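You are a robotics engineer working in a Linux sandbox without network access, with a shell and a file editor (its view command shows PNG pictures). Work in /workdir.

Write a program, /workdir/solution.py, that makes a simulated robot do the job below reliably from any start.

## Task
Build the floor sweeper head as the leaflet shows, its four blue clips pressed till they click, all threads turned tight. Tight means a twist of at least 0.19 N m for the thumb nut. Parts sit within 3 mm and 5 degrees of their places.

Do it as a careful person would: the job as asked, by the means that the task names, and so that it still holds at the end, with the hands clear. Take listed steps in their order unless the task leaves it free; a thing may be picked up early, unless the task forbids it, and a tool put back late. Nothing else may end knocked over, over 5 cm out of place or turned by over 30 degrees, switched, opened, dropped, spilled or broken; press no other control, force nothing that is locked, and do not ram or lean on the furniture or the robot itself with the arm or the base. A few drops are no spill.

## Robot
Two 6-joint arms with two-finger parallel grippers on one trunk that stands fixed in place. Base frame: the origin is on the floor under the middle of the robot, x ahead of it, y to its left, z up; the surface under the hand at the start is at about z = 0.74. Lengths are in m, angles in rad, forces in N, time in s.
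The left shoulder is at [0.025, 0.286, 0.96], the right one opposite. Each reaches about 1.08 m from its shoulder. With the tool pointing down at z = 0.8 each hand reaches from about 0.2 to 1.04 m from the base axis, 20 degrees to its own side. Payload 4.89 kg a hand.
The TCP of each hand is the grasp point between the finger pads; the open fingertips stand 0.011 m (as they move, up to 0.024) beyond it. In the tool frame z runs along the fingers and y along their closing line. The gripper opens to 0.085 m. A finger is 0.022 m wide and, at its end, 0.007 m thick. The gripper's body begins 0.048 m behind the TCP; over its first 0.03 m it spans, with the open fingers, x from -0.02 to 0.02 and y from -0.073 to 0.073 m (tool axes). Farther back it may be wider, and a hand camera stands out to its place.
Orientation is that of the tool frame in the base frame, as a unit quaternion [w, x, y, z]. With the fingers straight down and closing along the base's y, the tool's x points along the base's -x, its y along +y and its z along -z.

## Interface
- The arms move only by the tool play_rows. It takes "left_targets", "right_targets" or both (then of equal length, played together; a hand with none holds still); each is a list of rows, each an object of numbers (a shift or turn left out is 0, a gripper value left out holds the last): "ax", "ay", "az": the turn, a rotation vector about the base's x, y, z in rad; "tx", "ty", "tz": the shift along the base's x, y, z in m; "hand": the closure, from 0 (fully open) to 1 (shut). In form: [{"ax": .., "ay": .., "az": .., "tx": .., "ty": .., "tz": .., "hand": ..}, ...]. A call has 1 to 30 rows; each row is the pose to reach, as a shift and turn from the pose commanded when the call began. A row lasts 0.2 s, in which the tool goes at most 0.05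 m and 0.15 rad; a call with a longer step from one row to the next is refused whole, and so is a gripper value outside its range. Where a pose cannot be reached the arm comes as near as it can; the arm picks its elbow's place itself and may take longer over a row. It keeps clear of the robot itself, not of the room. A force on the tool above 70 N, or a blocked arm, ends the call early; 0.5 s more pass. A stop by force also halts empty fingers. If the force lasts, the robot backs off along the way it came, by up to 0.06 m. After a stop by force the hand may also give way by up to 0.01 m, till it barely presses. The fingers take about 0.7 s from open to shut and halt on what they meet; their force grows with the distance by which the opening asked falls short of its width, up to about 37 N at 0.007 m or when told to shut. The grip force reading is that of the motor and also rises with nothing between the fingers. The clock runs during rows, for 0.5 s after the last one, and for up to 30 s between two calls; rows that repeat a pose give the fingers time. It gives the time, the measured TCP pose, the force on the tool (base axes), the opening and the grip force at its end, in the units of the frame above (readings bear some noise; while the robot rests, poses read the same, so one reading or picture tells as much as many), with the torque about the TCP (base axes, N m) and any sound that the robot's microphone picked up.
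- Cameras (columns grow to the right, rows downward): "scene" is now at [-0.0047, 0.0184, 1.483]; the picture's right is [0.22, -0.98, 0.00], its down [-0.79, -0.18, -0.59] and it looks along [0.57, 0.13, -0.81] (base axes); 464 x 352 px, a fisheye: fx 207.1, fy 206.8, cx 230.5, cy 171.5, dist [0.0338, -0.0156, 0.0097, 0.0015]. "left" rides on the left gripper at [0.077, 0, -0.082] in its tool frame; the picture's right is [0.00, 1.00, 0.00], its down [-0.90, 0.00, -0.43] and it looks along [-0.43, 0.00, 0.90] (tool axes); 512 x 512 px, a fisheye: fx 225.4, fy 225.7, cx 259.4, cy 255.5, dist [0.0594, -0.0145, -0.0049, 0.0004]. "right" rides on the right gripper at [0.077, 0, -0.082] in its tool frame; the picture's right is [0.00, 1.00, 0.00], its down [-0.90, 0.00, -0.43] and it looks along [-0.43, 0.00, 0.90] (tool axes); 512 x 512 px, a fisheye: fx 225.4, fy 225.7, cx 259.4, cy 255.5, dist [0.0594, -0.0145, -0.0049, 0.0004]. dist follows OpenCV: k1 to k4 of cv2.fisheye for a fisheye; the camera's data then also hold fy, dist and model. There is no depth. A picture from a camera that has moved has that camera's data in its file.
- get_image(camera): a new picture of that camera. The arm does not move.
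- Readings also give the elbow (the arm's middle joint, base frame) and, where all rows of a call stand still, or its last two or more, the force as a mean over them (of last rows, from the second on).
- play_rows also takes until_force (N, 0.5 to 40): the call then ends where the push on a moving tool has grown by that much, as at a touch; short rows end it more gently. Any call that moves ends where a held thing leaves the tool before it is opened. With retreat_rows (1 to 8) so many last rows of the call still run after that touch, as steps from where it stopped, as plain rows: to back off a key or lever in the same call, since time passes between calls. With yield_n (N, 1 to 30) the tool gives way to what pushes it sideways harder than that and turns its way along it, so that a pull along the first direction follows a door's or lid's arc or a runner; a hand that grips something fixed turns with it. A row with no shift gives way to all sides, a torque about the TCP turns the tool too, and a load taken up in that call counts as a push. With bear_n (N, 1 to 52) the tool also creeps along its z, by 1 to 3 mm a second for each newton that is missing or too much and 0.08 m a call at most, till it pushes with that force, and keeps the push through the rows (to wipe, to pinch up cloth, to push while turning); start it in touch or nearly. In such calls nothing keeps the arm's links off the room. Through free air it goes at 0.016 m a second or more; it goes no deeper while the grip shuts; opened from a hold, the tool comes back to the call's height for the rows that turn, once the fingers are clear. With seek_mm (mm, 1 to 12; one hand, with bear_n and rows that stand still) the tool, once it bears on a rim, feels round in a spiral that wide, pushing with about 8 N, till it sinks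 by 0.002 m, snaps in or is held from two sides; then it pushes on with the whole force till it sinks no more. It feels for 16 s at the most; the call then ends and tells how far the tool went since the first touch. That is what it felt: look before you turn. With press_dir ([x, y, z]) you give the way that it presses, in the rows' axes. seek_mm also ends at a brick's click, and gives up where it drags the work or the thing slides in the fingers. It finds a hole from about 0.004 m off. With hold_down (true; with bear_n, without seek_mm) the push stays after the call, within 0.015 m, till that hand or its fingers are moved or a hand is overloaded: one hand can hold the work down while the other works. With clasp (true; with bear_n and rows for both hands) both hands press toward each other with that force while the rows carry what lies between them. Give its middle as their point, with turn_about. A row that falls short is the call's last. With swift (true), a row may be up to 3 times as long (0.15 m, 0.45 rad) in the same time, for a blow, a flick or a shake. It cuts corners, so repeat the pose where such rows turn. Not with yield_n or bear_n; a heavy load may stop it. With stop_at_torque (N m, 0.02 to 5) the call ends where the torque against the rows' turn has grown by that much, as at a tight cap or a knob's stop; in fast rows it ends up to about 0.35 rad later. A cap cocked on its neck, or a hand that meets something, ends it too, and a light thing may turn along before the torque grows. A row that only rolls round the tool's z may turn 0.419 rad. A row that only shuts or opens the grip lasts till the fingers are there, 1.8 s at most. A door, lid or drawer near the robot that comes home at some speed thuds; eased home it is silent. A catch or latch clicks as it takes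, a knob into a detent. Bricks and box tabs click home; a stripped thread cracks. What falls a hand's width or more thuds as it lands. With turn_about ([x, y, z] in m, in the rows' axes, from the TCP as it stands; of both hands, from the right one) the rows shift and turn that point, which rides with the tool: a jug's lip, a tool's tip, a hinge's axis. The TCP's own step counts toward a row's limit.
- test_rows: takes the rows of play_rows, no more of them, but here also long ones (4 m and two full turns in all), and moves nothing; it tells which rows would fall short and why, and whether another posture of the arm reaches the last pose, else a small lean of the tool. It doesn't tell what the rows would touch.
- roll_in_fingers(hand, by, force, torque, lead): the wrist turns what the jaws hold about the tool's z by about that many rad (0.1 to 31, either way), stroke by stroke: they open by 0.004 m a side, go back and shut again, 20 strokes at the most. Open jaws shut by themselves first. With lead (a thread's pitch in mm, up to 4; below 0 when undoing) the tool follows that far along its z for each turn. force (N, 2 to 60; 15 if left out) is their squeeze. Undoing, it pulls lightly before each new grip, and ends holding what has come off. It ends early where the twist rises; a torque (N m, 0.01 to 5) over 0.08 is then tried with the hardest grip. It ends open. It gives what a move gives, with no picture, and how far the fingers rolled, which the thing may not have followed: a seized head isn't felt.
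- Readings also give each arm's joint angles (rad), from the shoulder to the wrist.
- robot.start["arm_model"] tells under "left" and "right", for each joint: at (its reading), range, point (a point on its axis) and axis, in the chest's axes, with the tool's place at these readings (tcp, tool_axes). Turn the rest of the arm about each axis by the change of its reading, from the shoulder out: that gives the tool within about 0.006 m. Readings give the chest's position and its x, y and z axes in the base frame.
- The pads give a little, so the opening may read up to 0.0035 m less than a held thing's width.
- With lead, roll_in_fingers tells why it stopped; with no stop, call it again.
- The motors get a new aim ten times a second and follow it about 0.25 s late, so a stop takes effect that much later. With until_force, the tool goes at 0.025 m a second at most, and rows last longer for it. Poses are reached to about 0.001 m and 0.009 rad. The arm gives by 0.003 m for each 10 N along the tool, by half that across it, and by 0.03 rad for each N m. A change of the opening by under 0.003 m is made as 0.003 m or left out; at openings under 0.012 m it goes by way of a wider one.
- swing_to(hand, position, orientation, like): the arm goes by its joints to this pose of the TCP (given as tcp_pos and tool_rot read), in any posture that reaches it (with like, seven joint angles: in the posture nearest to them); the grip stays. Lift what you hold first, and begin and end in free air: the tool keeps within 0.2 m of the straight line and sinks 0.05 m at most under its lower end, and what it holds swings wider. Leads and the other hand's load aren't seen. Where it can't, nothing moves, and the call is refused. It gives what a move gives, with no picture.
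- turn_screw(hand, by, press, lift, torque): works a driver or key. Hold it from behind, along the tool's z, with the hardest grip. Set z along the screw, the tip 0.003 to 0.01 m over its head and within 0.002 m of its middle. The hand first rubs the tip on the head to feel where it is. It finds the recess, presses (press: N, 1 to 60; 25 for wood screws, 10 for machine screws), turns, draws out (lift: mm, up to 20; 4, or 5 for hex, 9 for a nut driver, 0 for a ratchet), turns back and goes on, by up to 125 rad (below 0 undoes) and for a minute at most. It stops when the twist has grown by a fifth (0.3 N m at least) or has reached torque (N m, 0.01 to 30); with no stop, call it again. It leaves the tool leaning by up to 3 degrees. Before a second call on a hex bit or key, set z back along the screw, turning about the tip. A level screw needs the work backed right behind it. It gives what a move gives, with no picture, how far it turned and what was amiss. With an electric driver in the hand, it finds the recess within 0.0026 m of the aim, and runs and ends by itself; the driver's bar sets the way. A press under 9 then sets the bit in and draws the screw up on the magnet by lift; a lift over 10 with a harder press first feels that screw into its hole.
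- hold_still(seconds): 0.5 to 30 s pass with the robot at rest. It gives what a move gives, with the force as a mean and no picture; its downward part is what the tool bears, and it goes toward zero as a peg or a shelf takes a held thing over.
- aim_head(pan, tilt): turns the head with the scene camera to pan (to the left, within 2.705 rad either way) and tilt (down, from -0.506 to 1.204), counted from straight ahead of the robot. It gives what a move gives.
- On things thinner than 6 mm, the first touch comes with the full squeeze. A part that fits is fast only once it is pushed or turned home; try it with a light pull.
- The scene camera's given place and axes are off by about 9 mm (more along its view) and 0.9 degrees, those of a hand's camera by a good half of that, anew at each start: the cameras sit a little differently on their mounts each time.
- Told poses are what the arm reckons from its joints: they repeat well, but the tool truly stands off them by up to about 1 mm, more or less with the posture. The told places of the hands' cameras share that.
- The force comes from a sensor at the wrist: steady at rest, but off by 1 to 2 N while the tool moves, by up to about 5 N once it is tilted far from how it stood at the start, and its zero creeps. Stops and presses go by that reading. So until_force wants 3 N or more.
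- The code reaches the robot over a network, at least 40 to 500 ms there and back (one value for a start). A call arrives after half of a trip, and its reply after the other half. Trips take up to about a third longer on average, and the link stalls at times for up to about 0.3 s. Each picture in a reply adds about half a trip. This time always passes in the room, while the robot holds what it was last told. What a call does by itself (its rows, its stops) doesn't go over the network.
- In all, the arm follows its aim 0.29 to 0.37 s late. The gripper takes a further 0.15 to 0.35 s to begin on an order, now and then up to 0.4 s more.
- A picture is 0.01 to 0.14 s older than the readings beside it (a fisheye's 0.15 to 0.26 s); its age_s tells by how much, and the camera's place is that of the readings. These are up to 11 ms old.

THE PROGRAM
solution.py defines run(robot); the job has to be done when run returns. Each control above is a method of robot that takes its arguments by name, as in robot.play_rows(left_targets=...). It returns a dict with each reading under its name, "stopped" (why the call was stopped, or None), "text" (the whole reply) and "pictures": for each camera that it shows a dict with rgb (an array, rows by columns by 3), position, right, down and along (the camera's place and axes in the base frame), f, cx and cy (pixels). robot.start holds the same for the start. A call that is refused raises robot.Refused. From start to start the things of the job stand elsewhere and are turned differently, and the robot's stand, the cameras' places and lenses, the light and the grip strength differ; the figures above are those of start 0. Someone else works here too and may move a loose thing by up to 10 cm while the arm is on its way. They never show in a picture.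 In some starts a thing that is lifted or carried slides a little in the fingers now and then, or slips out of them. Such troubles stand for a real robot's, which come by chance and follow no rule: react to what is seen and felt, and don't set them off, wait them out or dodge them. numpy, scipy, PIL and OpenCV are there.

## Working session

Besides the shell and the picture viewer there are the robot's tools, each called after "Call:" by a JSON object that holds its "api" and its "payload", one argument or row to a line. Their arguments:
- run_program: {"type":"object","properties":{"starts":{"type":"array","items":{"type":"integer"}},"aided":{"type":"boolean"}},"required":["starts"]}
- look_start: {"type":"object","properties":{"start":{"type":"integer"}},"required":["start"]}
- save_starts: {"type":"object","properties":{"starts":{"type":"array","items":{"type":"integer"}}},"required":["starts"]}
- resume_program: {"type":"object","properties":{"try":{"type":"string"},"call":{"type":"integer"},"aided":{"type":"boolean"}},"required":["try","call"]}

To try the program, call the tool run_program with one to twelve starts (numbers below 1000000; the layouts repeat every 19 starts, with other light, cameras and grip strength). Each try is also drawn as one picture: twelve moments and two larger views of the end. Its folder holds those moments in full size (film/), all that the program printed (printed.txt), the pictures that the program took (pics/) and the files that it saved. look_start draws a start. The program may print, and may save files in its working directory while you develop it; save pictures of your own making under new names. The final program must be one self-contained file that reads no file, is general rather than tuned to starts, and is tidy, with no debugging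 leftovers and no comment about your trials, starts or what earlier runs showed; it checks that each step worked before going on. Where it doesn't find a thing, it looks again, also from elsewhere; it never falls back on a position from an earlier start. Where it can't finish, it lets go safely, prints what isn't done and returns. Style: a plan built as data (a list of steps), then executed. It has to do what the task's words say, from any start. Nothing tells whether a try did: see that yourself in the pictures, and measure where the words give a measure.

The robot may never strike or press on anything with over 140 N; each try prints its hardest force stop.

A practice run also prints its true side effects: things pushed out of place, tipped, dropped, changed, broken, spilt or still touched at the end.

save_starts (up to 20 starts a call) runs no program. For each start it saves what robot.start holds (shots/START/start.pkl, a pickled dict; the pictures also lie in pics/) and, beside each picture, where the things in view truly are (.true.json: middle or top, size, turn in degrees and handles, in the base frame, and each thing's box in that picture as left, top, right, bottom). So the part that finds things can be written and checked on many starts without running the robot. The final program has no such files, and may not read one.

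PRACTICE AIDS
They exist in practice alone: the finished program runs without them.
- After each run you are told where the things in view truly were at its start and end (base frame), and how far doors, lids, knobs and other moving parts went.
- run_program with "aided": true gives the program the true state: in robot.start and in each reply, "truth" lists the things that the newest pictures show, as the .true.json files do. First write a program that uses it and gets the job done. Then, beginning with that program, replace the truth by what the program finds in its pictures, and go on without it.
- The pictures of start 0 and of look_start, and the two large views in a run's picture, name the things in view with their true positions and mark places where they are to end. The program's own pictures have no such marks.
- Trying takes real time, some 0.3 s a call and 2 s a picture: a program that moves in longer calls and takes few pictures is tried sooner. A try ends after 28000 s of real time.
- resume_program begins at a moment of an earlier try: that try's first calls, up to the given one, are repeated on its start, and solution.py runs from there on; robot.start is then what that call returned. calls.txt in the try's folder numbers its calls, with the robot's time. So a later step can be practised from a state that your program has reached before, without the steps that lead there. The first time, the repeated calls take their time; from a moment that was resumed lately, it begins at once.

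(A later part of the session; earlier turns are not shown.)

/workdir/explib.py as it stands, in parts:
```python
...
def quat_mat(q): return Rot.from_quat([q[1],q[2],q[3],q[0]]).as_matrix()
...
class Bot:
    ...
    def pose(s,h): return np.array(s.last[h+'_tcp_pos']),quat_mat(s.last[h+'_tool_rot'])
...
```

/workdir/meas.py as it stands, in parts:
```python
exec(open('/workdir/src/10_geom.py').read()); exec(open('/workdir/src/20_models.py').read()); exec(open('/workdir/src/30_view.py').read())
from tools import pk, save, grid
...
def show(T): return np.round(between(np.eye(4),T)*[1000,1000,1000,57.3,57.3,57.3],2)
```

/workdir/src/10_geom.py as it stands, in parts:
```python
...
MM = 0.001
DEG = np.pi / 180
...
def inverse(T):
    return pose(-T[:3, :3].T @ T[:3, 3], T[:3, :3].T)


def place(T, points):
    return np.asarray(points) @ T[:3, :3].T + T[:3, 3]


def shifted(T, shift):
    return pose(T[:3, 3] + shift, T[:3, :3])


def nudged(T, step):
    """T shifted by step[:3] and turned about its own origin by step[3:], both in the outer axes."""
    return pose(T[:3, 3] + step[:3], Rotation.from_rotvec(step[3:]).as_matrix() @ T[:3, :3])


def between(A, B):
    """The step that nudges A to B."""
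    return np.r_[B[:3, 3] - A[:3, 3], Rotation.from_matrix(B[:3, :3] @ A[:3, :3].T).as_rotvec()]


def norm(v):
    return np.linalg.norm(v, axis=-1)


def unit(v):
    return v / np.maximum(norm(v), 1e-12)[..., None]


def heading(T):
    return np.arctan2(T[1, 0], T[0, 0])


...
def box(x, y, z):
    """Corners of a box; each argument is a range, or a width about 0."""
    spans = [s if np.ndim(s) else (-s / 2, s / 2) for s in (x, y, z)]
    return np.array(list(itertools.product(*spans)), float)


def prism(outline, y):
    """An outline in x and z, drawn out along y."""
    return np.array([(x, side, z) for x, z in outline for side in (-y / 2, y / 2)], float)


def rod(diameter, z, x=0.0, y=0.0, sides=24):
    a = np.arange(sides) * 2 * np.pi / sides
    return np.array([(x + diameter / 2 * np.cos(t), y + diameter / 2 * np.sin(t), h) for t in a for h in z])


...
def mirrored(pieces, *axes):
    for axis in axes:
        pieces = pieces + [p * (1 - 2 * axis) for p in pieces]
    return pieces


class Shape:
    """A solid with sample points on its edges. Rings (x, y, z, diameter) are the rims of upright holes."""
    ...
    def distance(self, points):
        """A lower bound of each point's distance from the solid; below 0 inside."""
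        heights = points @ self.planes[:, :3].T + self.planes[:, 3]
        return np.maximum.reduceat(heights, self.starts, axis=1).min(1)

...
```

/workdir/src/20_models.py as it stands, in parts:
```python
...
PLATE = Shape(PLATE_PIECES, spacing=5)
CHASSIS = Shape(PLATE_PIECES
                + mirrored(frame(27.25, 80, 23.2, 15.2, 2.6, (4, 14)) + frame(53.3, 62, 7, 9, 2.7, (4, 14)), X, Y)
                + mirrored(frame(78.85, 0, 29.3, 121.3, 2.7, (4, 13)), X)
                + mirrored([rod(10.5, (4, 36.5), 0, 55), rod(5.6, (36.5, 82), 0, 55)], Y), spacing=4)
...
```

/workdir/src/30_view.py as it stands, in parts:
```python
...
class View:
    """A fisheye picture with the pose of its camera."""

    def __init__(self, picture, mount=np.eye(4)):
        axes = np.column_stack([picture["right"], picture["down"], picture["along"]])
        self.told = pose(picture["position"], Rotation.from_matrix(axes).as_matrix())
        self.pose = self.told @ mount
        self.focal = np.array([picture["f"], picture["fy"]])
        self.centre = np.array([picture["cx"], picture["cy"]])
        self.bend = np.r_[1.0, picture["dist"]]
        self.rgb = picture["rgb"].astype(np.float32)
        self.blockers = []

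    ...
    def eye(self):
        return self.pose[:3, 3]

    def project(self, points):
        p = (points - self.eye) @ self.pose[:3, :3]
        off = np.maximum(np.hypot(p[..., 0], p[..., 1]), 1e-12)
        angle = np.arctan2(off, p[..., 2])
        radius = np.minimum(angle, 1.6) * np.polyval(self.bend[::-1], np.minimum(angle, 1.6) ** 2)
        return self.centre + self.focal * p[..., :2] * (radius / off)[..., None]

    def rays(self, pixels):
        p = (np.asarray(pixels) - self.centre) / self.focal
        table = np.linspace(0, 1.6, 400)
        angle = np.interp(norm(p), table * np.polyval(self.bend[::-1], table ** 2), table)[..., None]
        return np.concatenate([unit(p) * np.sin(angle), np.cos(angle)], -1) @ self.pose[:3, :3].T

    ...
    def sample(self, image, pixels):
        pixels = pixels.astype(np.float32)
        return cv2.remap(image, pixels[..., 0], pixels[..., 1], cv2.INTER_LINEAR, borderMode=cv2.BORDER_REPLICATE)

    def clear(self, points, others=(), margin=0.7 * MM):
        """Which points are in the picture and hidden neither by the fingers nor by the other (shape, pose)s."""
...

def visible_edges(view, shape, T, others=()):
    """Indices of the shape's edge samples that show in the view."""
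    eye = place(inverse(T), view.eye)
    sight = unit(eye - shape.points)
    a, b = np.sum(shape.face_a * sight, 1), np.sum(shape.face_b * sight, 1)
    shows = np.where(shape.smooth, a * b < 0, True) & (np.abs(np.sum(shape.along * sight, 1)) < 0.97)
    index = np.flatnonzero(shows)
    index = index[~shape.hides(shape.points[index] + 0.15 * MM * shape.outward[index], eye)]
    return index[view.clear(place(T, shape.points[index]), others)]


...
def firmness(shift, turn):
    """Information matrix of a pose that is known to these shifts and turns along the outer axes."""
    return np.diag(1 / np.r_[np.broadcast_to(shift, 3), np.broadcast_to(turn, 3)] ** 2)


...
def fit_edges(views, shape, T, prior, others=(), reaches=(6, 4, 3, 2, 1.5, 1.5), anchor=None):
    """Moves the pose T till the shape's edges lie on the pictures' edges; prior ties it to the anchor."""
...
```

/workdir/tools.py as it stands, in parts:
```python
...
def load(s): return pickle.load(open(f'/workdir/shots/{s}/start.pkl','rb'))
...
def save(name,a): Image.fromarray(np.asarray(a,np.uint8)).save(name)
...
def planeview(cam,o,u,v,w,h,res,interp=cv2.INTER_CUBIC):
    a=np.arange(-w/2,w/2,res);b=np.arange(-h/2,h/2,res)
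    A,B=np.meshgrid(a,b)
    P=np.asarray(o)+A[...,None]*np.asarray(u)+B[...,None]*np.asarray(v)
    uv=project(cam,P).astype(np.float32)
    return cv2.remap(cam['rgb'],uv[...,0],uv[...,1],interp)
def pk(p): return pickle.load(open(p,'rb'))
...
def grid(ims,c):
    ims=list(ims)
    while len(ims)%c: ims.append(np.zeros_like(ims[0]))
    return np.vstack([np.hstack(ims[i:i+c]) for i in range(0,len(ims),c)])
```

Call:
{"api": "run_program", "payload": {
  "starts": [17]
}}

```text
start 17: the program ran to its end; ended at 88 s after 63 calls; force stops 0; side effects: none; picture: runs/004_start17/film.png
truly, at the start (base frame, m): bearing block middle [0.571, 0.274, 0.763], turned -89.0 degrees; bearing block middle [0.467, 0.267, 0.763], turned -104.0 degrees; bearing block middle [0.506, 0.348, 0.763], turned -80.0 degrees; bearing block middle [0.473, 0.4, 0.763], turned -19.0 degrees; brush roller middle [0.506, -0.141, 0.77], turned -90.0 degrees; roller comb middle [0.641, -0.141, 0.765], turned -90.0 degrees; dust box middle [0.746, 0.134, 0.764], turned -90.0 degrees; brush roller middle [0.576, -0.141, 0.77], turned -90.0 degrees; roller comb middle [0.686, -0.141, 0.765], turned -90.0 degrees; dust box middle [0.731, 0.013, 0.764], turned 109.0 degrees; sweeper hood middle [0.729, 0.481, 0.777], turned 103.0 degrees; pole bracket middle [0.686, 0.269, 0.774], turned 0.0 degrees; bearing clip middle [0.471, -0.303, 0.758], turned 52.0 degrees; bearing clip middle [0.674, -0.331, 0.758], turned 132.0 degrees; bearing clip middle [0.626, -0.244, 0.758], turned 46.0 degrees; bearing clip middle [0.769, -0.259, 0.758], turned 139.0 degrees
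truly, at the end (base frame, m): bearing block middle [0.571, 0.274, 0.763], turned -89.0 degrees; bearing block middle [0.467, 0.267, 0.763], turned -104.0 degrees; bearing block middle [0.506, 0.348, 0.763], turned -80.0 degrees; bearing block middle [0.473, 0.4, 0.763], turned -19.0 degrees; brush roller middle [0.506, -0.141, 0.77], turned -90.0 degrees; roller comb middle [0.641, -0.141, 0.765], turned -90.0 degrees; dust box middle [0.746, 0.134, 0.764], turned -90.0 degrees; brush roller middle [0.576, -0.141, 0.77], turned -90.0 degrees; roller comb middle [0.686, -0.141, 0.765], turned -90.0 degrees; dust box middle [0.731, 0.013, 0.764], turned 108.0 degrees; sweeper hood middle [0.729, 0.481, 0.777], turned 103.0 degrees; pole bracket middle [0.686, 0.269, 0.774], turned 0.0 degrees; bearing clip middle [0.471, -0.303, 0.758], turned 52.0 degrees; bearing clip middle [0.674, -0.331, 0.758], turned 132.0 degrees; bearing clip middle [0.626, -0.244, 0.758], turned 46.0 degrees; bearing clip middle [0.769, -0.259, 0.758], turned 139.0 degrees
] [0.82, -0.15, 0.01] stop None dt 1.4
rel {'tz': 0.001} 3 {} -> d [0.2 0.  1. ] [0. 0. 0.] z 0.776 F [0.7, 0.1, -0.1] [0.65, 0.14, 0.02] stop None dt 1.3
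rel {'tz': 0.001} 3 {} -> d [-0.1 -0.1  1. ] [0. 0. 0.] z 0.777 F [-0.1, 0.2, 0.1] [-0.21, 0.35, 0.14] stop None dt 1.4
rel {'tz': 0.01} 1 {} -> d [0.1 0.  9.9] [0. 0. 0.] z 0.7869 F [-0.2, -0.5, 0.1] None stop None dt 1.0
rel {'tz': -0.02} 1 {'until_force': 3} -> d [  0.1   0.1 -13. ] [0. 0. 0.] z 0.7739 F [0.4, -0.8, 2.0] None stop stopped in row 1 (left hand): the force on the tool changed by as much as was asked; the commanded pose now lies on the row's line, as far along as the tool got dt 1.6
rel {'tx': 0.0} 2 {} -> d [0. 0. 0.] [0. 0. 0.] z 0.7739 F [0.5, -0.2, 1.0] [0.59, -0.25, 1.1] stop None dt 1.2
rel {'tz': 0.01} 1 {} -> d [-0.1  0.  10.2] [0. 0. 0.] z 0.7841 F [-0.3, 0.7, -0.6] None stop None dt 0.9
rel {'tz': -0.02} 20 {'until_force': 3} -> d [ -0.2  -0.1 -10.1] [0. 0. 0.] z 0.774 F [0.8, -0.1, 1.5] None stop stopped in row 12 (left hand): the force on the tool changed by as much as was asked; the commanded pose now lies on the row's line, as far along as the tool got dt 3.1
rel {'tx': 0.0} 2 {} -> d [0.  0.  0.1] [0. 0. 0.] z 0.7741 F [0.4, 0.2, 1.2] [0.45, 0.08, 1.14] stop None dt 1.2
rel {'tx': 0.0} 8 {'bear_n': 10} -> d [ 0.   0.  -0.1] [0. 0. 0.] z 0.774 F [-1.4, 0.3, 8.5] [-1.56, 0.09, 8.97] stop None dt 2.4
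t: 85.9
left_tcp_pos: [0.5997, 0.3494, 0.774]
left_tool_rot: [0.001, 0.003, 1.0, -0.002]
left_force: [-1.4, 0.3, 8.5]
left_mean force: [-1.56, 0.09, 8.97]
left_moment: [-0.02, 0.18, 0.01]
left_finger_gap: 0.0
left_grip_force: 25.7
left_joint angles: [-0.12, 0.49, 0.0, 2.033, 2.524, 1.567, -0.124]
left_elbow: [0.2591, 0.4372, 1.335]
right_tcp_pos: [0.4997, -0.3, 1.0005]
right_tool_rot: [0.002, -0.002, 1.0, 0.0]
right_force: [-0.7, 0.6, -0.2]
right_mean force: [-0.99, 0.45, -0.21]
right_moment: [-0.1, -0.09, 0.01]
right_finger_gap: 0.0851
right_grip_force: 0.1
right_joint angles: [-0.031, -0.072, 0.0, 2.012, 1.944, 1.571, -0.035]
right_elbow: [0.03, -0.412, 1.3841]
left joints allow a turn about the tool's z of: [2.793, -3.142]
chest position: [-0.0, -0.0, 0.96]
chest axes: [[1.0, 0.0, 0.0002], [0.0, 1.0, 0.0001], [-0.0002, -0.0001, 1.0]]
head pan, tilt: [0.068, 0.862]
rel {'tx': 0.0} 2 {} -> d [0. 0. 0.] [0. 0. 0.] z 0.774 F [-1.3, 0.0, 8.5] [-1.42, 0.09, 8.61] stop None dt 1.1
rel {'tz': 0.03} 1 {} -> d [ 0.3  0.  26.8] [0. 0. 0.] z 0.8008 F [1.0, -0.2, 0.0] None stop None dt 1.0
```

```bash
cd /workdir; grep -E '^rel' runs/004_start17/printed.txt | cut -c1-190 | head -36; cat > m4.py <<'EOF'
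from meas import *
from explib import quat_mat
from tools import planeview
ims=[]
for n,s in [('side_0','st_0'),('side_0.65','st_0.65'),('side_1.0','st_1.0'),('side_y','st_y')]:
    p=pk(f'runs/004_start17/{n}.pkl'); st=pk(f'runs/004_start17/{s}.pkl')
    T=pose(st['left_tcp_pos'],quat_mat(st['left_tool_rot']))
    im=planeview(p,T[:3,3]+[0,0,0.04],[1,0,0],[0,0,-1],0.2,0.15,0.00025)[:600,:800]
    im=(255*(im/255.)**0.5).astype(np.uint8)
    for k in range(0,800,40): im[:,k]=(im[:,k]*0.6+[100,0,0])
    for k in range(20,600,40): im[k]=(im[k]*0.6+[100,0,0])
    im[460]=[255,255,0]; im[:,400]=[255,255,0]
    ims.append(im)
save('tmp/a.png',grid(ims,2))
EOF
python3 m4.py
```

```text
rel {'tx': 0.0} 2 {} -> d [-0.1 -0.1  0.1] [ 0.23 -0.11  0.  ] z 0.8498 F [-0.5, -0.1, 1.0] [-0.43, -0.14, 0.77] stop None dt 1.2
rel {'tx': 0.0} 2 {} -> d [0. 0. 0.] [0. 0. 0.] z 0.8498 F [-0.3, -0.2, 0.7] [-0.43, -0.09, 0.76] stop None dt 1.1
rel {'tx': 0.0} 2 {} -> d [0.  0.1 0. ] [0. 0. 0.] z 0.8498 F [-0.3, -0.2, 0.8] [-0.41, -0.14, 0.77] stop None dt 1.2
rel {'tx': 0.0002, 'ty': 0.0002} 2 {} -> d [ 0.  -0.1  0. ] [0. 0. 0.] z 0.8498 F [-0.3, -0.1, 0.7] None stop None dt 1.2
rel {'tx': 0.0002, 'ty': 0.0002} 2 {} -> d [ 1.   0.1 -0.2] [0. 0. 0.] z 0.8496 F [-0.5, -0.5, 0.9] None stop None dt 1.1
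rel {'tx': 0.0002, 'ty': 0.0002} 2 {} -> d [0.1 0.  0.1] [0. 0. 0.] z 0.8497 F [-0.5, -0.7, 0.8] None stop None dt 1.2
rel {'tx': -0.0005, 'ty': -0.0005} 2 {} -> d [-1.3  0.1  0.1] [0. 0. 0.] z 0.8498 F [-0.5, -0.3, 0.5] None stop None dt 1.2
rel {'tx': -0.0005, 'ty': -0.0005} 2 {} -> d [ 0.   0.  -0.1] [0. 0. 0.] z 0.8497 F [-0.8, -0.1, 0.6] None stop None dt 1.2
rel {'tx': 0.001, 'ty': 0.001} 2 {} -> d [ 1.1 -0.1  0. ] [0. 0. 0.] z 0.8497 F [-0.4, 0.7, 0.0] None stop None dt 1.1
rel {'tx': 0.001, 'ty': 0.001} 2 {} -> d [0.9 1.1 0.1] [0. 0. 0.] z 0.8498 F [-0.3, 0.6, 0.3] None stop None dt 1.3
rel {'tx': -0.001, 'ty': -0.001} 2 {} -> d [-0.9 -0.2  0.2] [0. 0. 0.] z 0.85 F [-0.2, 0.4, 0.6] None stop None dt 1.2
rel {'tx': 0.003, 'ty': 0.003} 2 {} -> d [ 2.8  2.5 -0.1] [0. 0. 0.] z 0.8499 F [0.0, -0.1, 0.6] None stop None dt 1.1
rel {'tx': -0.003, 'ty': -0.003} 2 {} -> d [-3.  -2.8  0.2] [ 0.   -0.11  0.  ] z 0.8501 F [0.2, -0.2, 0.5] None stop None dt 1.2
rel {'az': 0.002, 'ax': 0.002} 2 {} -> d [-0.1  0.1 -0.1] [-0.    0.11 -0.  ] z 0.85 F [0.1, -0.5, 0.6] None stop None dt 1.2
rel {'az': 0.002, 'ax': 0.002} 2 {} -> d [ 0.1 -0.2  0. ] [0.46 0.   0.  ] z 0.85 F [0.8, 0.0, 1.0] None stop None dt 1.2
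rel {'az': -0.004, 'ax': -0.004} 2 {} -> d [0.  0.2 0.1] [-0.46 -0.   -0.  ] z 0.8501 F [0.4, 0.2, 0.0] None stop None dt 1.3
rel {'az': 0.008, 'ax': 0.008} 2 {} -> d [ 0.  -0.1 -0.1] [0.57 0.   0.46] z 0.85 F [0.5, 0.4, -0.5] None stop None dt 1.2
rel {'az': -0.008, 'ax': -0.008} 2 {} -> d [0.  0.1 0.1] [-0.57 -0.   -0.34] z 0.8501 F [0.2, 0.5, -1.0] None stop None dt 1.1
rel {'tz': -0.01} 2 {} -> d [ 0.   0.1 -9.8] [ 0.   -0.   -0.11] z 0.8403 F [-0.1, -0.6, 0.8] None stop None dt 1.2
rel {'tz': -0.01} 2 {} -> d [ -0.2   0.1 -10.7] [0. 0. 0.] z 0.8296 F [0.5, 0.2, 0.5] None stop None dt 1.2
rel {'tz': 0.01} 2 {} -> d [ 0.1 -0.1 10.1] [0. 0. 0.] z 0.8397 F [-0.3, 0.5, 0.3] None stop None dt 1.2
rel {'tz': 0.01} 2 {} -> d [ 0.1 -0.2 10. ] [0. 0. 0.] z 0.8497 F [0.2, -0.2, -0.7] None stop None dt 1.1
rel {'tz': -0.02} 2 {} -> d [  0.1   0.  -19.5] [0. 0. 0.] z 0.8302 F [-0.1, -0.4, 1.0] None stop None dt 1.2
rel {'tz': -0.018000000000000002} 9 {'until_force': 3} -> d [  0.1   0.1 -11.2] [0. 0. 0.] z 0.774 F [0.7, -0.2, 0.8] None stop stopped in row 8 (left hand): the force on the tool changed by
rel {'tx': 0.0} 2 {} -> d [0.  0.  0.1] [0. 0. 0.] z 0.7741 F [0.6, 0.0, 0.2] [0.45, -0.07, 0.39] stop None dt 1.1
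rel {'tx': 0.0} 2 {} -> d [0. 0. 0.] [0. 0. 0.] z 0.7741 F [0.5, -0.2, 0.2] [0.43, -0.08, 0.28] stop None dt 1.2
rel {'tz': -0.001} 3 {} -> d [ 0.   0.  -0.1] [0. 0. 0.] z 0.774 F [0.2, -0.1, 2.6] [0.07, -0.06, 2.74] stop None dt 1.3
rel {'tz': -0.001} 3 {} -> d [0. 0. 0.] [0. 0. 0.] z 0.774 F [-0.8, 0.0, 5.4] [-0.63, 0.01, 5.37] stop None dt 1.4
rel {'tz': -0.001} 3 {} -> d [0. 0. 0.] [0. 0. 0.] z 0.774 F [-1.2, -0.1, 7.8] [-1.27, -0.04, 7.85] stop None dt 1.4
rel {'tz': -0.001} 3 {} -> d [0. 0. 0.] [ 0.11 -0.    0.  ] z 0.774 F [-2.0, 0.2, 10.3] [-1.91, -0.02, 10.3] stop None dt 1.4
rel {'tz': -0.001} 3 {} -> d [0. 0. 0.] [0. 0. 0.] z 0.774 F [-2.7, -0.1, 12.8] [-2.55, -0.03, 12.86] stop None dt 1.3
rel {'tz': 0.001} 3 {} -> d [0. 0. 0.] [-0.11  0.   -0.  ] z 0.774 F [-1.9, 0.3, 10.4] [-1.95, -0.02, 10.37] stop None dt 1.4
rel {'tz': 0.001} 3 {} -> d [0. 0. 0.] [0. 0. 0.] z 0.774 F [-1.5, 0.1, 7.8] [-1.33, -0.01, 7.91] stop None dt 1.4
rel {'tz': 0.001} 3 {} -> d [0. 0. 0.] [0. 0. 0.] z 0.774 F [-0.6, 0.1, 5.4] [-0.71, -0.01, 5.49] stop None dt 1.4
rel {'tz': 0.001} 3 {} -> d [0. 0. 0.] [0. 0. 0.] z 0.774 F [0.1, -0.3, 2.7] [0.01, -0.05, 2.97] stop None dt 1.3
rel {'tz': 0.001} 3 {} -> d [0.  0.  0.1] [0. 0. 0.] z 0.7741 F [0.5, -0.1, 0.2] [0.58, 0.03, 0.5] stop None dt 1.4
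```

View /workdir/tmp/a.png

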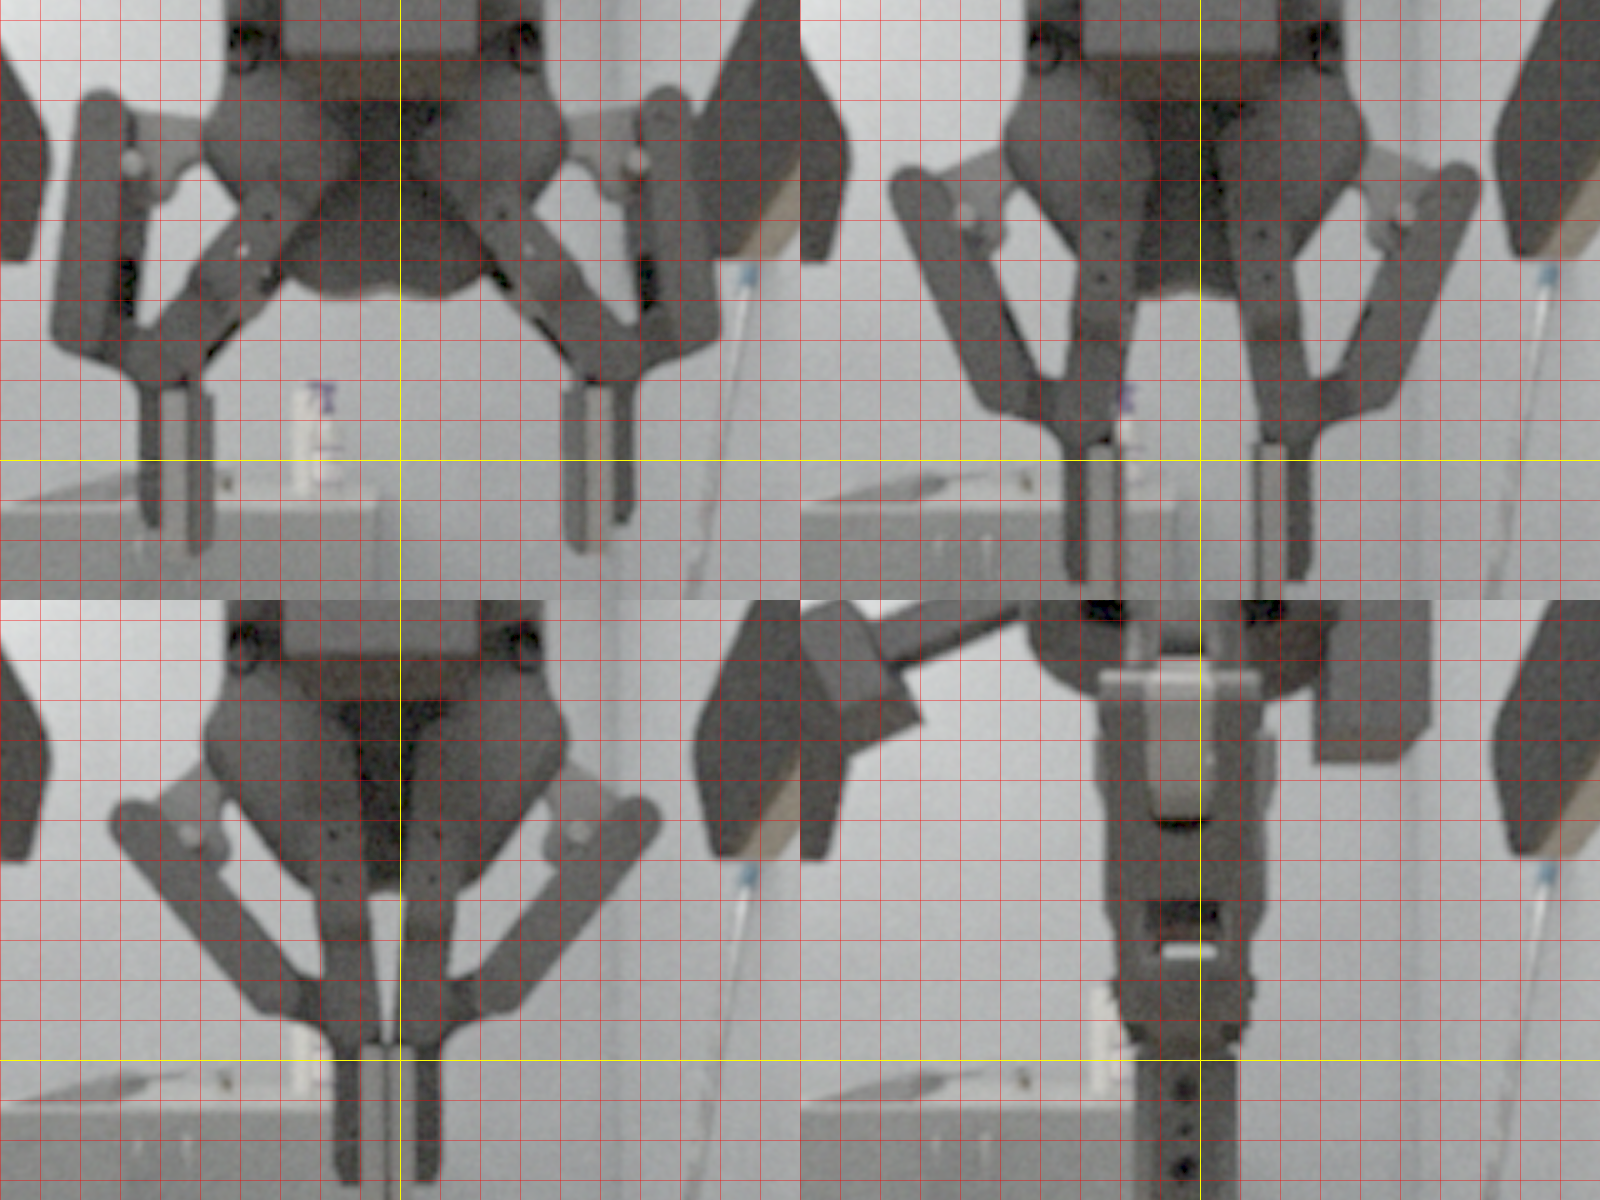

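```bash
cd /workdir
cat > src/25_gripper.py <<'EOF'


# ---------------------------------------------------------------- the gripper and the arm

FULL_GAP = 85.1 * MM
DOWN = np.diag([-1.0, 1.0, -1.0])
LENS = np.array([77.5, 0.0, -82.0]) * MM


def tip_reach(gap):
    """How far the fingertips stand beyond the TCP at this opening."""
    return np.sqrt((57.5 * MM) ** 2 - (gap / 2 - 5.7 * MM) ** 2) - 33.2 * MM


def link(joints, radius, width):
    """The hull of round joints at (y, z) in the fingers' plane."""
    ring = [(radius * np.cos(t), radius * np.sin(t)) for t in np.arange(0.5, 8) * np.pi / 4]
    return np.array([(x, y + dy, z + dz) for y, z in joints for dy, dz in ring for x in (-width / 2, width / 2)])


def hull(points):
    return points[ConvexHull(points).vertices]


@functools.lru_cache(maxsize=None)
def gripper_shape(gap_mm, whole):
    g, tip = gap_mm / 2, tip_reach(gap_mm * MM) / MM
    swing = 0.8 * (1 - gap_mm * MM / FULL_GAP) - 0.13
    knuckle, heel = (30.6 + 31.8 * np.cos(swing), -83.5 + 31.8 * np.sin(swing)), (g + 25.5, tip - 51)
    pieces = mirrored([box(22, (g, g + 7), (tip - 38, tip)), box(15, (g + 7, g + 14), (tip - 42, tip - 5)),
                       hull(link([(g + 8, tip - 44.5), heel], 6.5, 27)), hull(link([heel, knuckle], 7, 27)),
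                       hull(link([(13.2, -77.5), (g + 8, tip - 44.5)], 6.5, 39))], Y)
    pieces += [prism([(-20, -48), (20, -48), (24, -80), (-24, -80)], 60), rod(84, (-150, -76), sides=12)]
    if whole:
        pieces += [box((-58, -28), 50, (-135, -73)), box((40, 100), 44, (-120, -74)), rod(100, (-300, -150), sides=12)]
    return Shape(pieces, spacing=5)


def gripper(gap, whole=True):
    """The gripper in the tool's frame; whole adds the camera and the wrist."""
    return gripper_shape(max(1, round(gap / MM)), whole)


class Linkage:
    """Kinematics of one arm with its elbow up, as if it were the left one; side -1 mirrors it."""
    UPPER, FORE, OFFSET, WRIST, HAND = 0.425, 0.3922, 0.134, 0.0997, 0.2419
    LOW = np.array([-2.9, -1.6, 0.22, -1.1, 0.4, -2.95])
    HIGH = np.array([2.9, 1.9, 2.75, 4.7, np.pi - 0.4, 2.95])

    def __init__(self, side, base):
        self.mirror = np.diag([1.0, side, 1.0, 1.0])
        self.base = np.array(base) * (1, side, 1)

    def tool(self, joints):
        pan, lift, elbow, pitch, lean, roll = joints
        turn = Rotation.from_euler("ZYXZ", [-pan, lift + elbow - pitch, lean - np.pi / 2, pan * 0 + roll]).as_matrix()
        plane = Rotation.from_euler("Z", -pan).as_matrix()
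        reach = [(self.UPPER, lift), (self.FORE, lift + elbow), (self.WRIST, lift + elbow - pitch + np.pi / 2)]
        wrist = sum(length * np.array([np.sin(a), 0, np.cos(a)]) for length, a in reach) - self.OFFSET * Y
        return self.mirror @ pose(self.base + plane @ wrist - self.HAND * turn[:, 2], turn @ DOWN) @ self.mirror

    def joints(self, T):
        """The joint angles for a tool pose, or None where it is out of comfortable reach."""
        T = self.mirror @ T @ self.mirror
        wrist = T[:3, 3] - self.HAND * T[:3, 2] - self.base
        span = norm(wrist[:2])
        if span < 1.5 * self.OFFSET:
            return None
        pan = -np.arctan2(wrist[1], wrist[0]) - np.arcsin(self.OFFSET / span)
        back = Rotation.from_euler("Z", pan).as_matrix()
        with warnings.catch_warnings(action="ignore"):
            slope, lean, roll = Rotation.from_matrix(back @ T[:3, :3] @ DOWN).as_euler("YXZ")
        ahead, _, up = back @ wrist - self.WRIST * np.array([np.cos(slope), 0, -np.sin(slope)])
        bend = (ahead ** 2 + up ** 2 - self.UPPER ** 2 - self.FORE ** 2) / (2 * self.UPPER * self.FORE)
        elbow = np.arccos(np.clip(bend, -1, 1))
        lift = np.arctan2(ahead, up) - np.arctan2(self.FORE * np.sin(elbow), self.UPPER + self.FORE * np.cos(elbow))
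        joints = np.array([pan, lift, elbow, lift + elbow - slope, lean + np.pi / 2, roll])
        return joints if np.all((joints > self.LOW) & (joints < self.HIGH)) else None
EOF
sed -i 's/pan \* 0 + roll/roll/' src/25_gripper.py
sed -i '1s/.*/import functools\nimport itertools\nimport warnings/' src/10_geom.py
python3 --version
sed -i "1s|.*|import glob\nfor _f in sorted(glob.glob('/workdir/src/[1-8]*.py')): exec(compile(open(_f).read(),_f,'exec'))|" meas.py
python3 - <<'EOF'
from meas import *
from tools import load
from explib import quat_mat
np.set_printoptions(suppress=True,linewidth=200,precision=3)
L={'left':Linkage(1,[0.06,0.42,0.96]),'right':Linkage(-1,[0.06,-0.42,0.96])}
S=[load(0),load(3),pk('runs/004_start17/st_0.pkl'),pk('runs/004_start17/st_y.pkl')]
for d in S:
    for h in L:
        T=pose(d[h+'_tcp_pos'],quat_mat(d[h+'_tool_rot']))
        q=L[h].joints(T); print(h,q,np.delete(d[h+'_joint angles'],2),None if q is None else np.abs(L[h].tool(q)-T).max().round(6))
import time;t=time.time();g=gripper(0.03);print(time.time()-t,len(g.points),len(g.planes))
EOF
```

```text
Python 3.13.15Traceback (most recent call last):
  File "<stdin>", line 10, in <module>
  File "/workdir/src/25_gripper.py", line 56, in tool
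    turn = Rotation.from_euler("ZYXZ", [-pan, lift + elbow - pitch, lean - np.pi / 2, roll]).as_matrix()
           ~~~~~~~~~~~~~~~~~~~^^^^^^^^^^^^^^^^^^^^^^^^^^^^^^^^^^^^^^^^^^^^^^^^^^^^^^^^^^^^^^
  File "scipy/spatial/transform/_rotation.pyx", line 1413, in scipy.spatial.transform._rotation.Rotation.from_euler
ValueError: Expected axis specification to be a non-empty string of upto 3 characters, got ZYXZ
```

```bash
cd /workdir; python3 - <<'EOF'
s=open('src/25_gripper.py').read()
s=s.replace('''        turn = Rotation.from_euler("ZYXZ", [-pan, lift + elbow - pitch, lean - np.pi / 2, roll]).as_matrix()
        plane = Rotation.from_euler("Z", -pan).as_matrix()
''','''        plane = Rotation.from_euler("Z", -pan).as_matrix()
        turn = plane @ Rotation.from_euler("YXZ", [lift + elbow - pitch, lean - np.pi / 2, roll]).as_matrix()
''')
s=s.replace('''        with warnings.catch_warnings(action="ignore"):
            slope, lean, roll = Rotation.from_matrix(back @ T[:3, :3] @ DOWN).as_euler("YXZ")
''','''        turn = back @ T[:3, :3] @ DOWN
        slope, roll = np.arctan2(turn[0, 2], turn[2, 2]), np.arctan2(turn[1, 0], turn[1, 1])
        lean = -np.arcsin(np.clip(turn[1, 2], -1, 1))
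''')
open('src/25_gripper.py','w').write(s)
s=open('src/10_geom.py').read().replace("import warnings\n","")
open('src/10_geom.py','w').write(s)
EOF
python3 - <<'EOF'
from meas import *
from tools import load
from explib import quat_mat
np.set_printoptions(suppress=True,linewidth=200,precision=3)
L={'left':Linkage(1,[0.06,0.42,0.96]),'right':Linkage(-1,[0.06,-0.42,0.96])}
S=[load(0),load(3),pk('runs/004_start17/st_0.pkl'),pk('runs/004_start17/st_y.pkl')]
for d in S:
    for h in L:
        T=pose(d[h+'_tcp_pos'],quat_mat(d[h+'_tool_rot']))
        q=L[h].joints(T); print(h,q,np.delete(d[h+'_joint angles'],2),None if q is None else np.abs(L[h].tool(q)-T).max().round(6))
import time;t=time.time();g=gripper(0.03);print(time.time()-t,len(g.points),len(g.planes))
EOF
```

```text
left [0.255 0.128 1.739 1.869 1.571 0.255] [0.255 0.127 1.738 1.868 1.571 0.255] 0.0
right [-0.274  0.264  1.534  1.798  1.571 -0.274] [-0.274  0.264  1.534  1.798  1.571 -0.274] 0.0
left [0.376 0.229 1.484 1.715 1.572 0.376] [0.377 0.229 1.484 1.716 1.571 0.375] 0.0
right [-0.279  0.187  1.662  1.851  1.57  -0.279] [-0.279  0.187  1.662  1.85   1.571 -0.279] 0.0
left [ 0.38   0.141  1.792  1.938  1.571 -1.189] [ 0.38   0.141  1.792  1.937  1.571 -1.189] 0.0
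right [ 0.164  0.175  2.101  2.613  0.467 -1.198] [ 0.164  0.175  2.101  2.616  0.468 -1.196] 0.0
left [0.379 0.145 1.788 1.93  1.57  0.377] [0.379 0.143 1.789 1.932 1.569 0.377] 0.0
right [ 0.164  0.175  2.101  2.613  0.466 -1.198] [ 0.164  0.175  2.101  2.616  0.468 -1.197] 0.0
0.10250306129455566 1444 142
```

```bash
cd /workdir; cat > src/40_arm.py <<'EOF'


# ---------------------------------------------------------------- moving and sensing

class Trouble(Exception):
    """A try at a step went wrong; the step can be tried anew."""


def upright_tool(position, yaw=0.0, pitch=0.0):
    """A tool pose with the fingers down, turned by yaw and then pitched away from its camera."""
    return pose(position, Rotation.from_euler("ZY", [yaw, -pitch]).as_matrix() @ DOWN)


class Arm:
    """One arm with its gripper and camera. `aim` is the pose last commanded, `pose` the one measured."""

    def __init__(self, robot, readings, name):
        self.robot, self.readings, self.name = robot, readings, name
        self.side = 1 if name == "left" else -1
        self.base = np.array(readings["chest position"]) + robot.start["arm_model"][name]["point"][0]
        self.linkage = Linkage(self.side, self.base)
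        self.aim = self.pose
        self.mount = np.eye(4)
        self.white = np.ones(3)

    def reading(self, key):
        return self.readings[f"{self.name}_{key}"]

    @property
    def pose(self):
        return pose(self.reading("tcp_pos"), Rotation.from_quat(np.roll(self.reading("tool_rot"), -1)).as_matrix())

    @property
    def gap(self):
        return self.reading("finger_gap")

    @property
    def force(self):
        return np.array(self.reading("force"))

    def reaches(self, *poses):
        return all(self.linkage.joints(T) is not None for T in poses)

    def play(self, poses, gap=None, **options):
        """Runs through the poses, a row each, and tells why it stopped early, if it did."""
        for first in range(0, len(poses), 20):
            batch = poses[first:first + 20]
            rows = [dict(zip(("tx", "ty", "tz", "ax", "ay", "az"), between(self.aim, T).tolist())) for T in batch]
            if gap is not None:
                rows[0]["hand"] = float(np.clip(1 - gap / FULL_GAP, 0, 1))
            reply = self.robot.play_rows(**{f"{self.name}_targets": rows}, **options)
            self.readings.update(reply)
            self.aim = self.pose if reply["stopped"] else batch[-1]
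            if reply["stopped"]:
                return reply["stopped"]
        return None

    def line(self, T, stride=0.045):
        """Poses on the straight way to T."""
        step = between(self.aim, T)
        count = int(max(norm(step[:3]) / stride, norm(step[3:]) / 0.14)) + 1
        return [nudged(self.aim, step * (k + 1) / count) for k in range(count)]

    def follow(self, poses, gap=None):
        """Moves through free air and comes to rest."""
        stopped = self.play(poses + poses[-1:], gap)
        miss = between(self.pose, poses[-1])
        if stopped or norm(miss[:3]) > 6 * MM or norm(miss[3:]) > 3 * DEG:
            self.aim = self.pose
            raise Trouble(f"the {self.name} hand fell short of its aim ({stopped})")

    def move(self, T, gap=None, stride=0.045):
        self.follow(self.line(T, stride), gap)

    def travel(self, T, height=0.0, gap=None):
        """Goes to T by the joints, with the TCP no lower than height on the way between rising and sinking."""
        ends = [shifted(P, Z * max(0.0, height - P[2, 3])) for P in (self.aim, T)]
        start, goal = (self.linkage.joints(P, slack=0.2) for P in ends)
        if start is None or goal is None:
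            raise Trouble(f"out of the {self.name} arm's reach")
        floor = min(P[2, 3] for P in ends)
        way = [self.linkage.tool(start + (goal - start) * f) for f in np.linspace(0, 1, 60)]
        way = [self.aim] + [shifted(P, Z * max(0.0, floor - P[2, 3])) for P in way] + [T]
        steps = np.array([between(A, B) for A, B in zip(way, way[1:])])
        clock = np.r_[0, np.cumsum(np.maximum(norm(steps[:, :3]) / 0.045, norm(steps[:, 3:]) / 0.135) + 1e-9)]
        marks = np.unique([0, clock[1], clock[-2], clock[-1]])
        ticks = np.concatenate([np.linspace(a, b, int(b - a) + 2)[1:] for a, b in zip(marks, marks[1:]) if b - a > 1e-3]
                               + [clock[-1:]])
        legs = np.minimum(np.searchsorted(clock, ticks) - 1, len(steps) - 1)
        self.follow([nudged(way[i], steps[i] * (t - clock[i]) / (clock[i + 1] - clock[i]))
                     for i, t in zip(legs, ticks)][:-1] or [T], gap)

    def grip(self, gap):
        self.play([self.aim], gap)

    def look(self):
        view = View(self.robot.get_image(camera=self.name)["pictures"][self.name], self.mount, self.white)
        view.blockers = [(gripper(self.gap, whole=False), self.pose)]
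        return view
EOF
python3 - <<'EOF'
s=open('/workdir/src/25_gripper.py').read()
s=s.replace("def joints(self, T):","def joints(self, T, slack=0.0):").replace("(joints > self.LOW) & (joints < self.HIGH)","(joints > self.LOW - slack) & (joints < self.HIGH + slack)")
open('/workdir/src/25_gripper.py','w').write(s)
s=open('/workdir/src/30_view.py').read()
s=s.replace("def __init__(self, picture, mount=np.eye(4)):","def __init__(self, picture, mount=np.eye(4), white=1.0):").replace('picture["rgb"].astype(np.float32)','(picture["rgb"] / white).astype(np.float32)')
s=s.replace('''

def visible_edges(''','''
    @functools.cached_property
    def open_area(self):
        """A picture that is 1 where neither the gripper nor the lens's rim blocks the sight."""
        height, width = self.rgb.shape[:2]
        pixels = np.stack(np.meshgrid(np.arange(1.5, width, 4), np.arange(1.5, height, 4)), -1)
        seen = self.clear(self.eye + 0.2 * self.rays(pixels.reshape(-1, 2)), margin=2.5 * MM)
        return cv2.resize(seen.reshape(pixels.shape[:2]).astype(np.float32), (width, height)) // 1


def visible_edges(''',1)
open('/workdir/src/30_view.py','w').write(s)
EOF
cat > src/50_chassis.py <<'EOF'


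# ---------------------------------------------------------------- finding the chassis, calibrating the cameras

BENCH_Z = 0.75


def level_grid(x, y, z, cell):
    """Points of a level grid, indexed by x and then y."""
    xs, ys = np.meshgrid(np.arange(*x, cell), np.arange(*y, cell), indexing="ij")
    return np.stack([xs, ys, np.full_like(xs, z)], -1)


def chassis_guesses(view):
    """Poses at which a dark plate with two light windows shows in the view, the likeliest first."""
    cell = 3 * MM
    grid = level_grid((0.2, 1.1), (-0.6, 0.7), BENCH_Z + 6 * MM, cell)
    pixels = view.project(grid)
    seen = view.sample(view.open_area, pixels)
    light = np.log(view.sample(view.rgb, pixels)[..., 0] + 10)
    light = np.clip(light - np.median(light[seen > 0]), -0.7, 0) + 0.3
    patch = level_grid((-0.15, 0.15 + cell / 2), (-0.15, 0.15 + cell / 2), 2 * MM, cell)
    guesses = []
    for yaw in np.arange(-88, 92, 4) * DEG:
        local = place(pose(turn=-yaw * Z), patch.reshape(-1, 3))
        inside, around = PLATE.distance(local) < 0, np.abs(local[:, :2]).max(1) < 0.115
        template = (around & ~inside) / np.sum(around & ~inside) - inside / inside.sum()
        score = cv2.filter2D(light * seen, -1, template.reshape(patch.shape[:2]), borderType=cv2.BORDER_CONSTANT)
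        x, y, _ = grid[np.unravel_index(score.argmax(), score.shape)]
        guesses.append((score.max(), pose((x, y, BENCH_Z), yaw * Z)))
    return [T for _, T in sorted(guesses, key=lambda guess: -guess[0])[:3]]


def fit_chassis(view, T):
    """Fits the bare chassis in one view, from up to about a centimetre off."""
    prior = firmness(0.01, 0.015)
    rough = fit_edges([view], PLATE, T, prior, reaches=(14, 12, 9, 6, 4, 3))
    return fit_edges([view], CHASSIS, rough.pose, prior, reaches=(3, 2, 1.5, 1.5), anchor=T)


def solve_mount(views, fits, chassis):
    """The camera's true pose on its told one, and the chassis's pose, that agree best with fits in several views."""
    seen = [inverse(view.pose) @ fit.pose for view, fit in zip(views, fits)]
    arm_error = np.linalg.inv(firmness(0.4 * MM, 0.07 * DEG))
    scales = [np.linalg.cholesky(np.linalg.inv(4 * np.linalg.inv(fit.information) + arm_error)).T for fit in fits]
    level = pose((*chassis[:2, 3], BENCH_Z), heading(chassis) * Z)

    def misfit(x):
        mount, T = pose(x[:3], x[3:6]), nudged(level, x[6:])
        each = [scale @ between(T, view.told @ mount @ S) for view, S, scale in zip(views, seen, scales)]
        return np.concatenate(each + [x[:3] / (8 * MM), x[3:6] / DEG, x[8:11] / (MM, 0.02 * DEG, 0.02 * DEG)])

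    x = least_squares(misfit, np.zeros(12), loss="soft_l1", x_scale=0.001).x
    return pose(x[:3], x[3:6]), nudged(level, x[6:])
EOF
cat > src/90_run.py <<'EOF'


def run(robot):
    import pickle, time
    readings = dict(robot.start)
    arms = [Arm(robot, readings, n) for n in ("left", "right")]
    data = []
    def snap(arm, tag):
        r = robot.get_image(camera=arm.name)
        p = r["pictures"][arm.name]
        v = View(p, arm.mount); v.blockers = [(gripper(arm.gap, whole=False), arm.pose)]
        data.append(dict(pic=p, arm=arm.name, tool=arm.pose, gap=arm.gap, tag=tag, truth=r.get("truth")))
        return v
    park = lambda a: a.travel(upright_tool((0.42, 0.5 * a.side, 1.0)))
    park(arms[1])
    arms[0].travel(upright_tool((0.62, 0.1, 1.0)))
    v = snap(arms[0], "over")
    fits = [fit_chassis(v, T) for T in chassis_guesses(v)]
    C = max(fits, key=lambda f: f.support).pose
    print("chassis", C[:3, 3], [round(f.support, 2) for f in fits])
    C = pose((*C[:2, 3], BENCH_Z), heading(C) * Z)
    for arm in arms:
        toward = unit((C[:3, 3] - arm.base) * (1, 1, 0))
        ahead = np.arctan2(toward[1], toward[0])
        views, fits = [], []
        for yaw, pitch in ((0, 0), (-95, 0), (-40, 30), (40, 30), (95, 0)):
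            T = upright_tool(C[:3, 3] - 0.03 * toward + 0.14 * Z, ahead + yaw * DEG, pitch * DEG)
            if not arm.reaches(T):
                print("unreachable", yaw); continue
            arm.travel(T)
            views.append(snap(arm, "cal")); fits.append(fit_chassis(views[-1], C))
        arm.mount, C = solve_mount(views, fits, C)
        print(arm.name, "mount", np.round(between(np.eye(4), arm.mount) * [1e3, 1e3, 1e3, 57.3, 57.3, 57.3], 2), "C", np.round(C[:3, 3], 4), round(heading(C) / DEG, 2), [round(f.support, 2) for f in fits])
        for x, y in ((0.16, 0.06), (0.16, 0.24), (0.14, 0.42), (-0.03, 0.44), (-0.03, 0.28), (-0.03, 0.14)):
            T = upright_tool(place(C, (x, y * arm.side, 0.17)), heading(C))
            for _ in range(10):
                if arm.reaches(T): break
                T = shifted(T, 0.02 * unit((arm.base - T[:3, 3]) * (1, 1, 0)))
            arm.travel(T); snap(arm, "survey")
        park(arm)
    pickle.dump(dict(data=data, mounts={a.name: a.mount for a in arms}, C=C), open("survey.pkl", "wb"))
EOF
cat > build.sh <<'EOF'
#!/bin/bash
cd /workdir; cat src/[0-9]*.py > solution.py; python3 -m py_compile solution.py; wc -l solution.py
EOF
chmod +x build.sh; ./build.sh; python3 - <<'EOF'
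from meas import *
from tools import load,truth
from explib import quat_mat
import time
for s in (0,5,9,13):
    d=load(s); v=View(d['pictures']['left']); v.blockers=[(gripper(0.085,False),pose(d['left_tcp_pos'],quat_mat(d['left_tool_rot'])))]
    t=time.time(); G=chassis_guesses(v); F=[fit_chassis(v,T) for T in G]; print(s,[(show(f.pose).tolist(),round(f.support,2)) for f in F[:2]],time.time()-t)
EOF
```

```text
593 solution.py
0 [([729.38, 38.69, 751.27, -0.38, -0.04, -0.22], np.float64(0.57)), ([729.45, 38.73, 751.19, -0.16, -0.06, 0.05], np.float64(0.56))] 1.0243620872497559
5 [([626.96, 193.15, 752.92, -0.47, 0.24, 0.42], np.float64(0.52)), ([626.95, 193.15, 752.91, -0.36, 0.22, 0.56], np.float64(0.52))] 0.9806506633758545
9 [([578.57, 93.23, 751.93, -0.14, -0.13, -0.09], np.float64(0.51)), ([578.57, 93.24, 751.95, -0.03, -0.13, 0.06], np.float64(0.51))] 0.886798620223999
13 [([582.33, 95.06, 757.39, -0.45, -1.08, 0.11], np.float64(0.61)), ([582.34, 95.06, 757.41, -0.41, -0.98, 0.04], np.float64(0.61))] 0.9618229866027832
```

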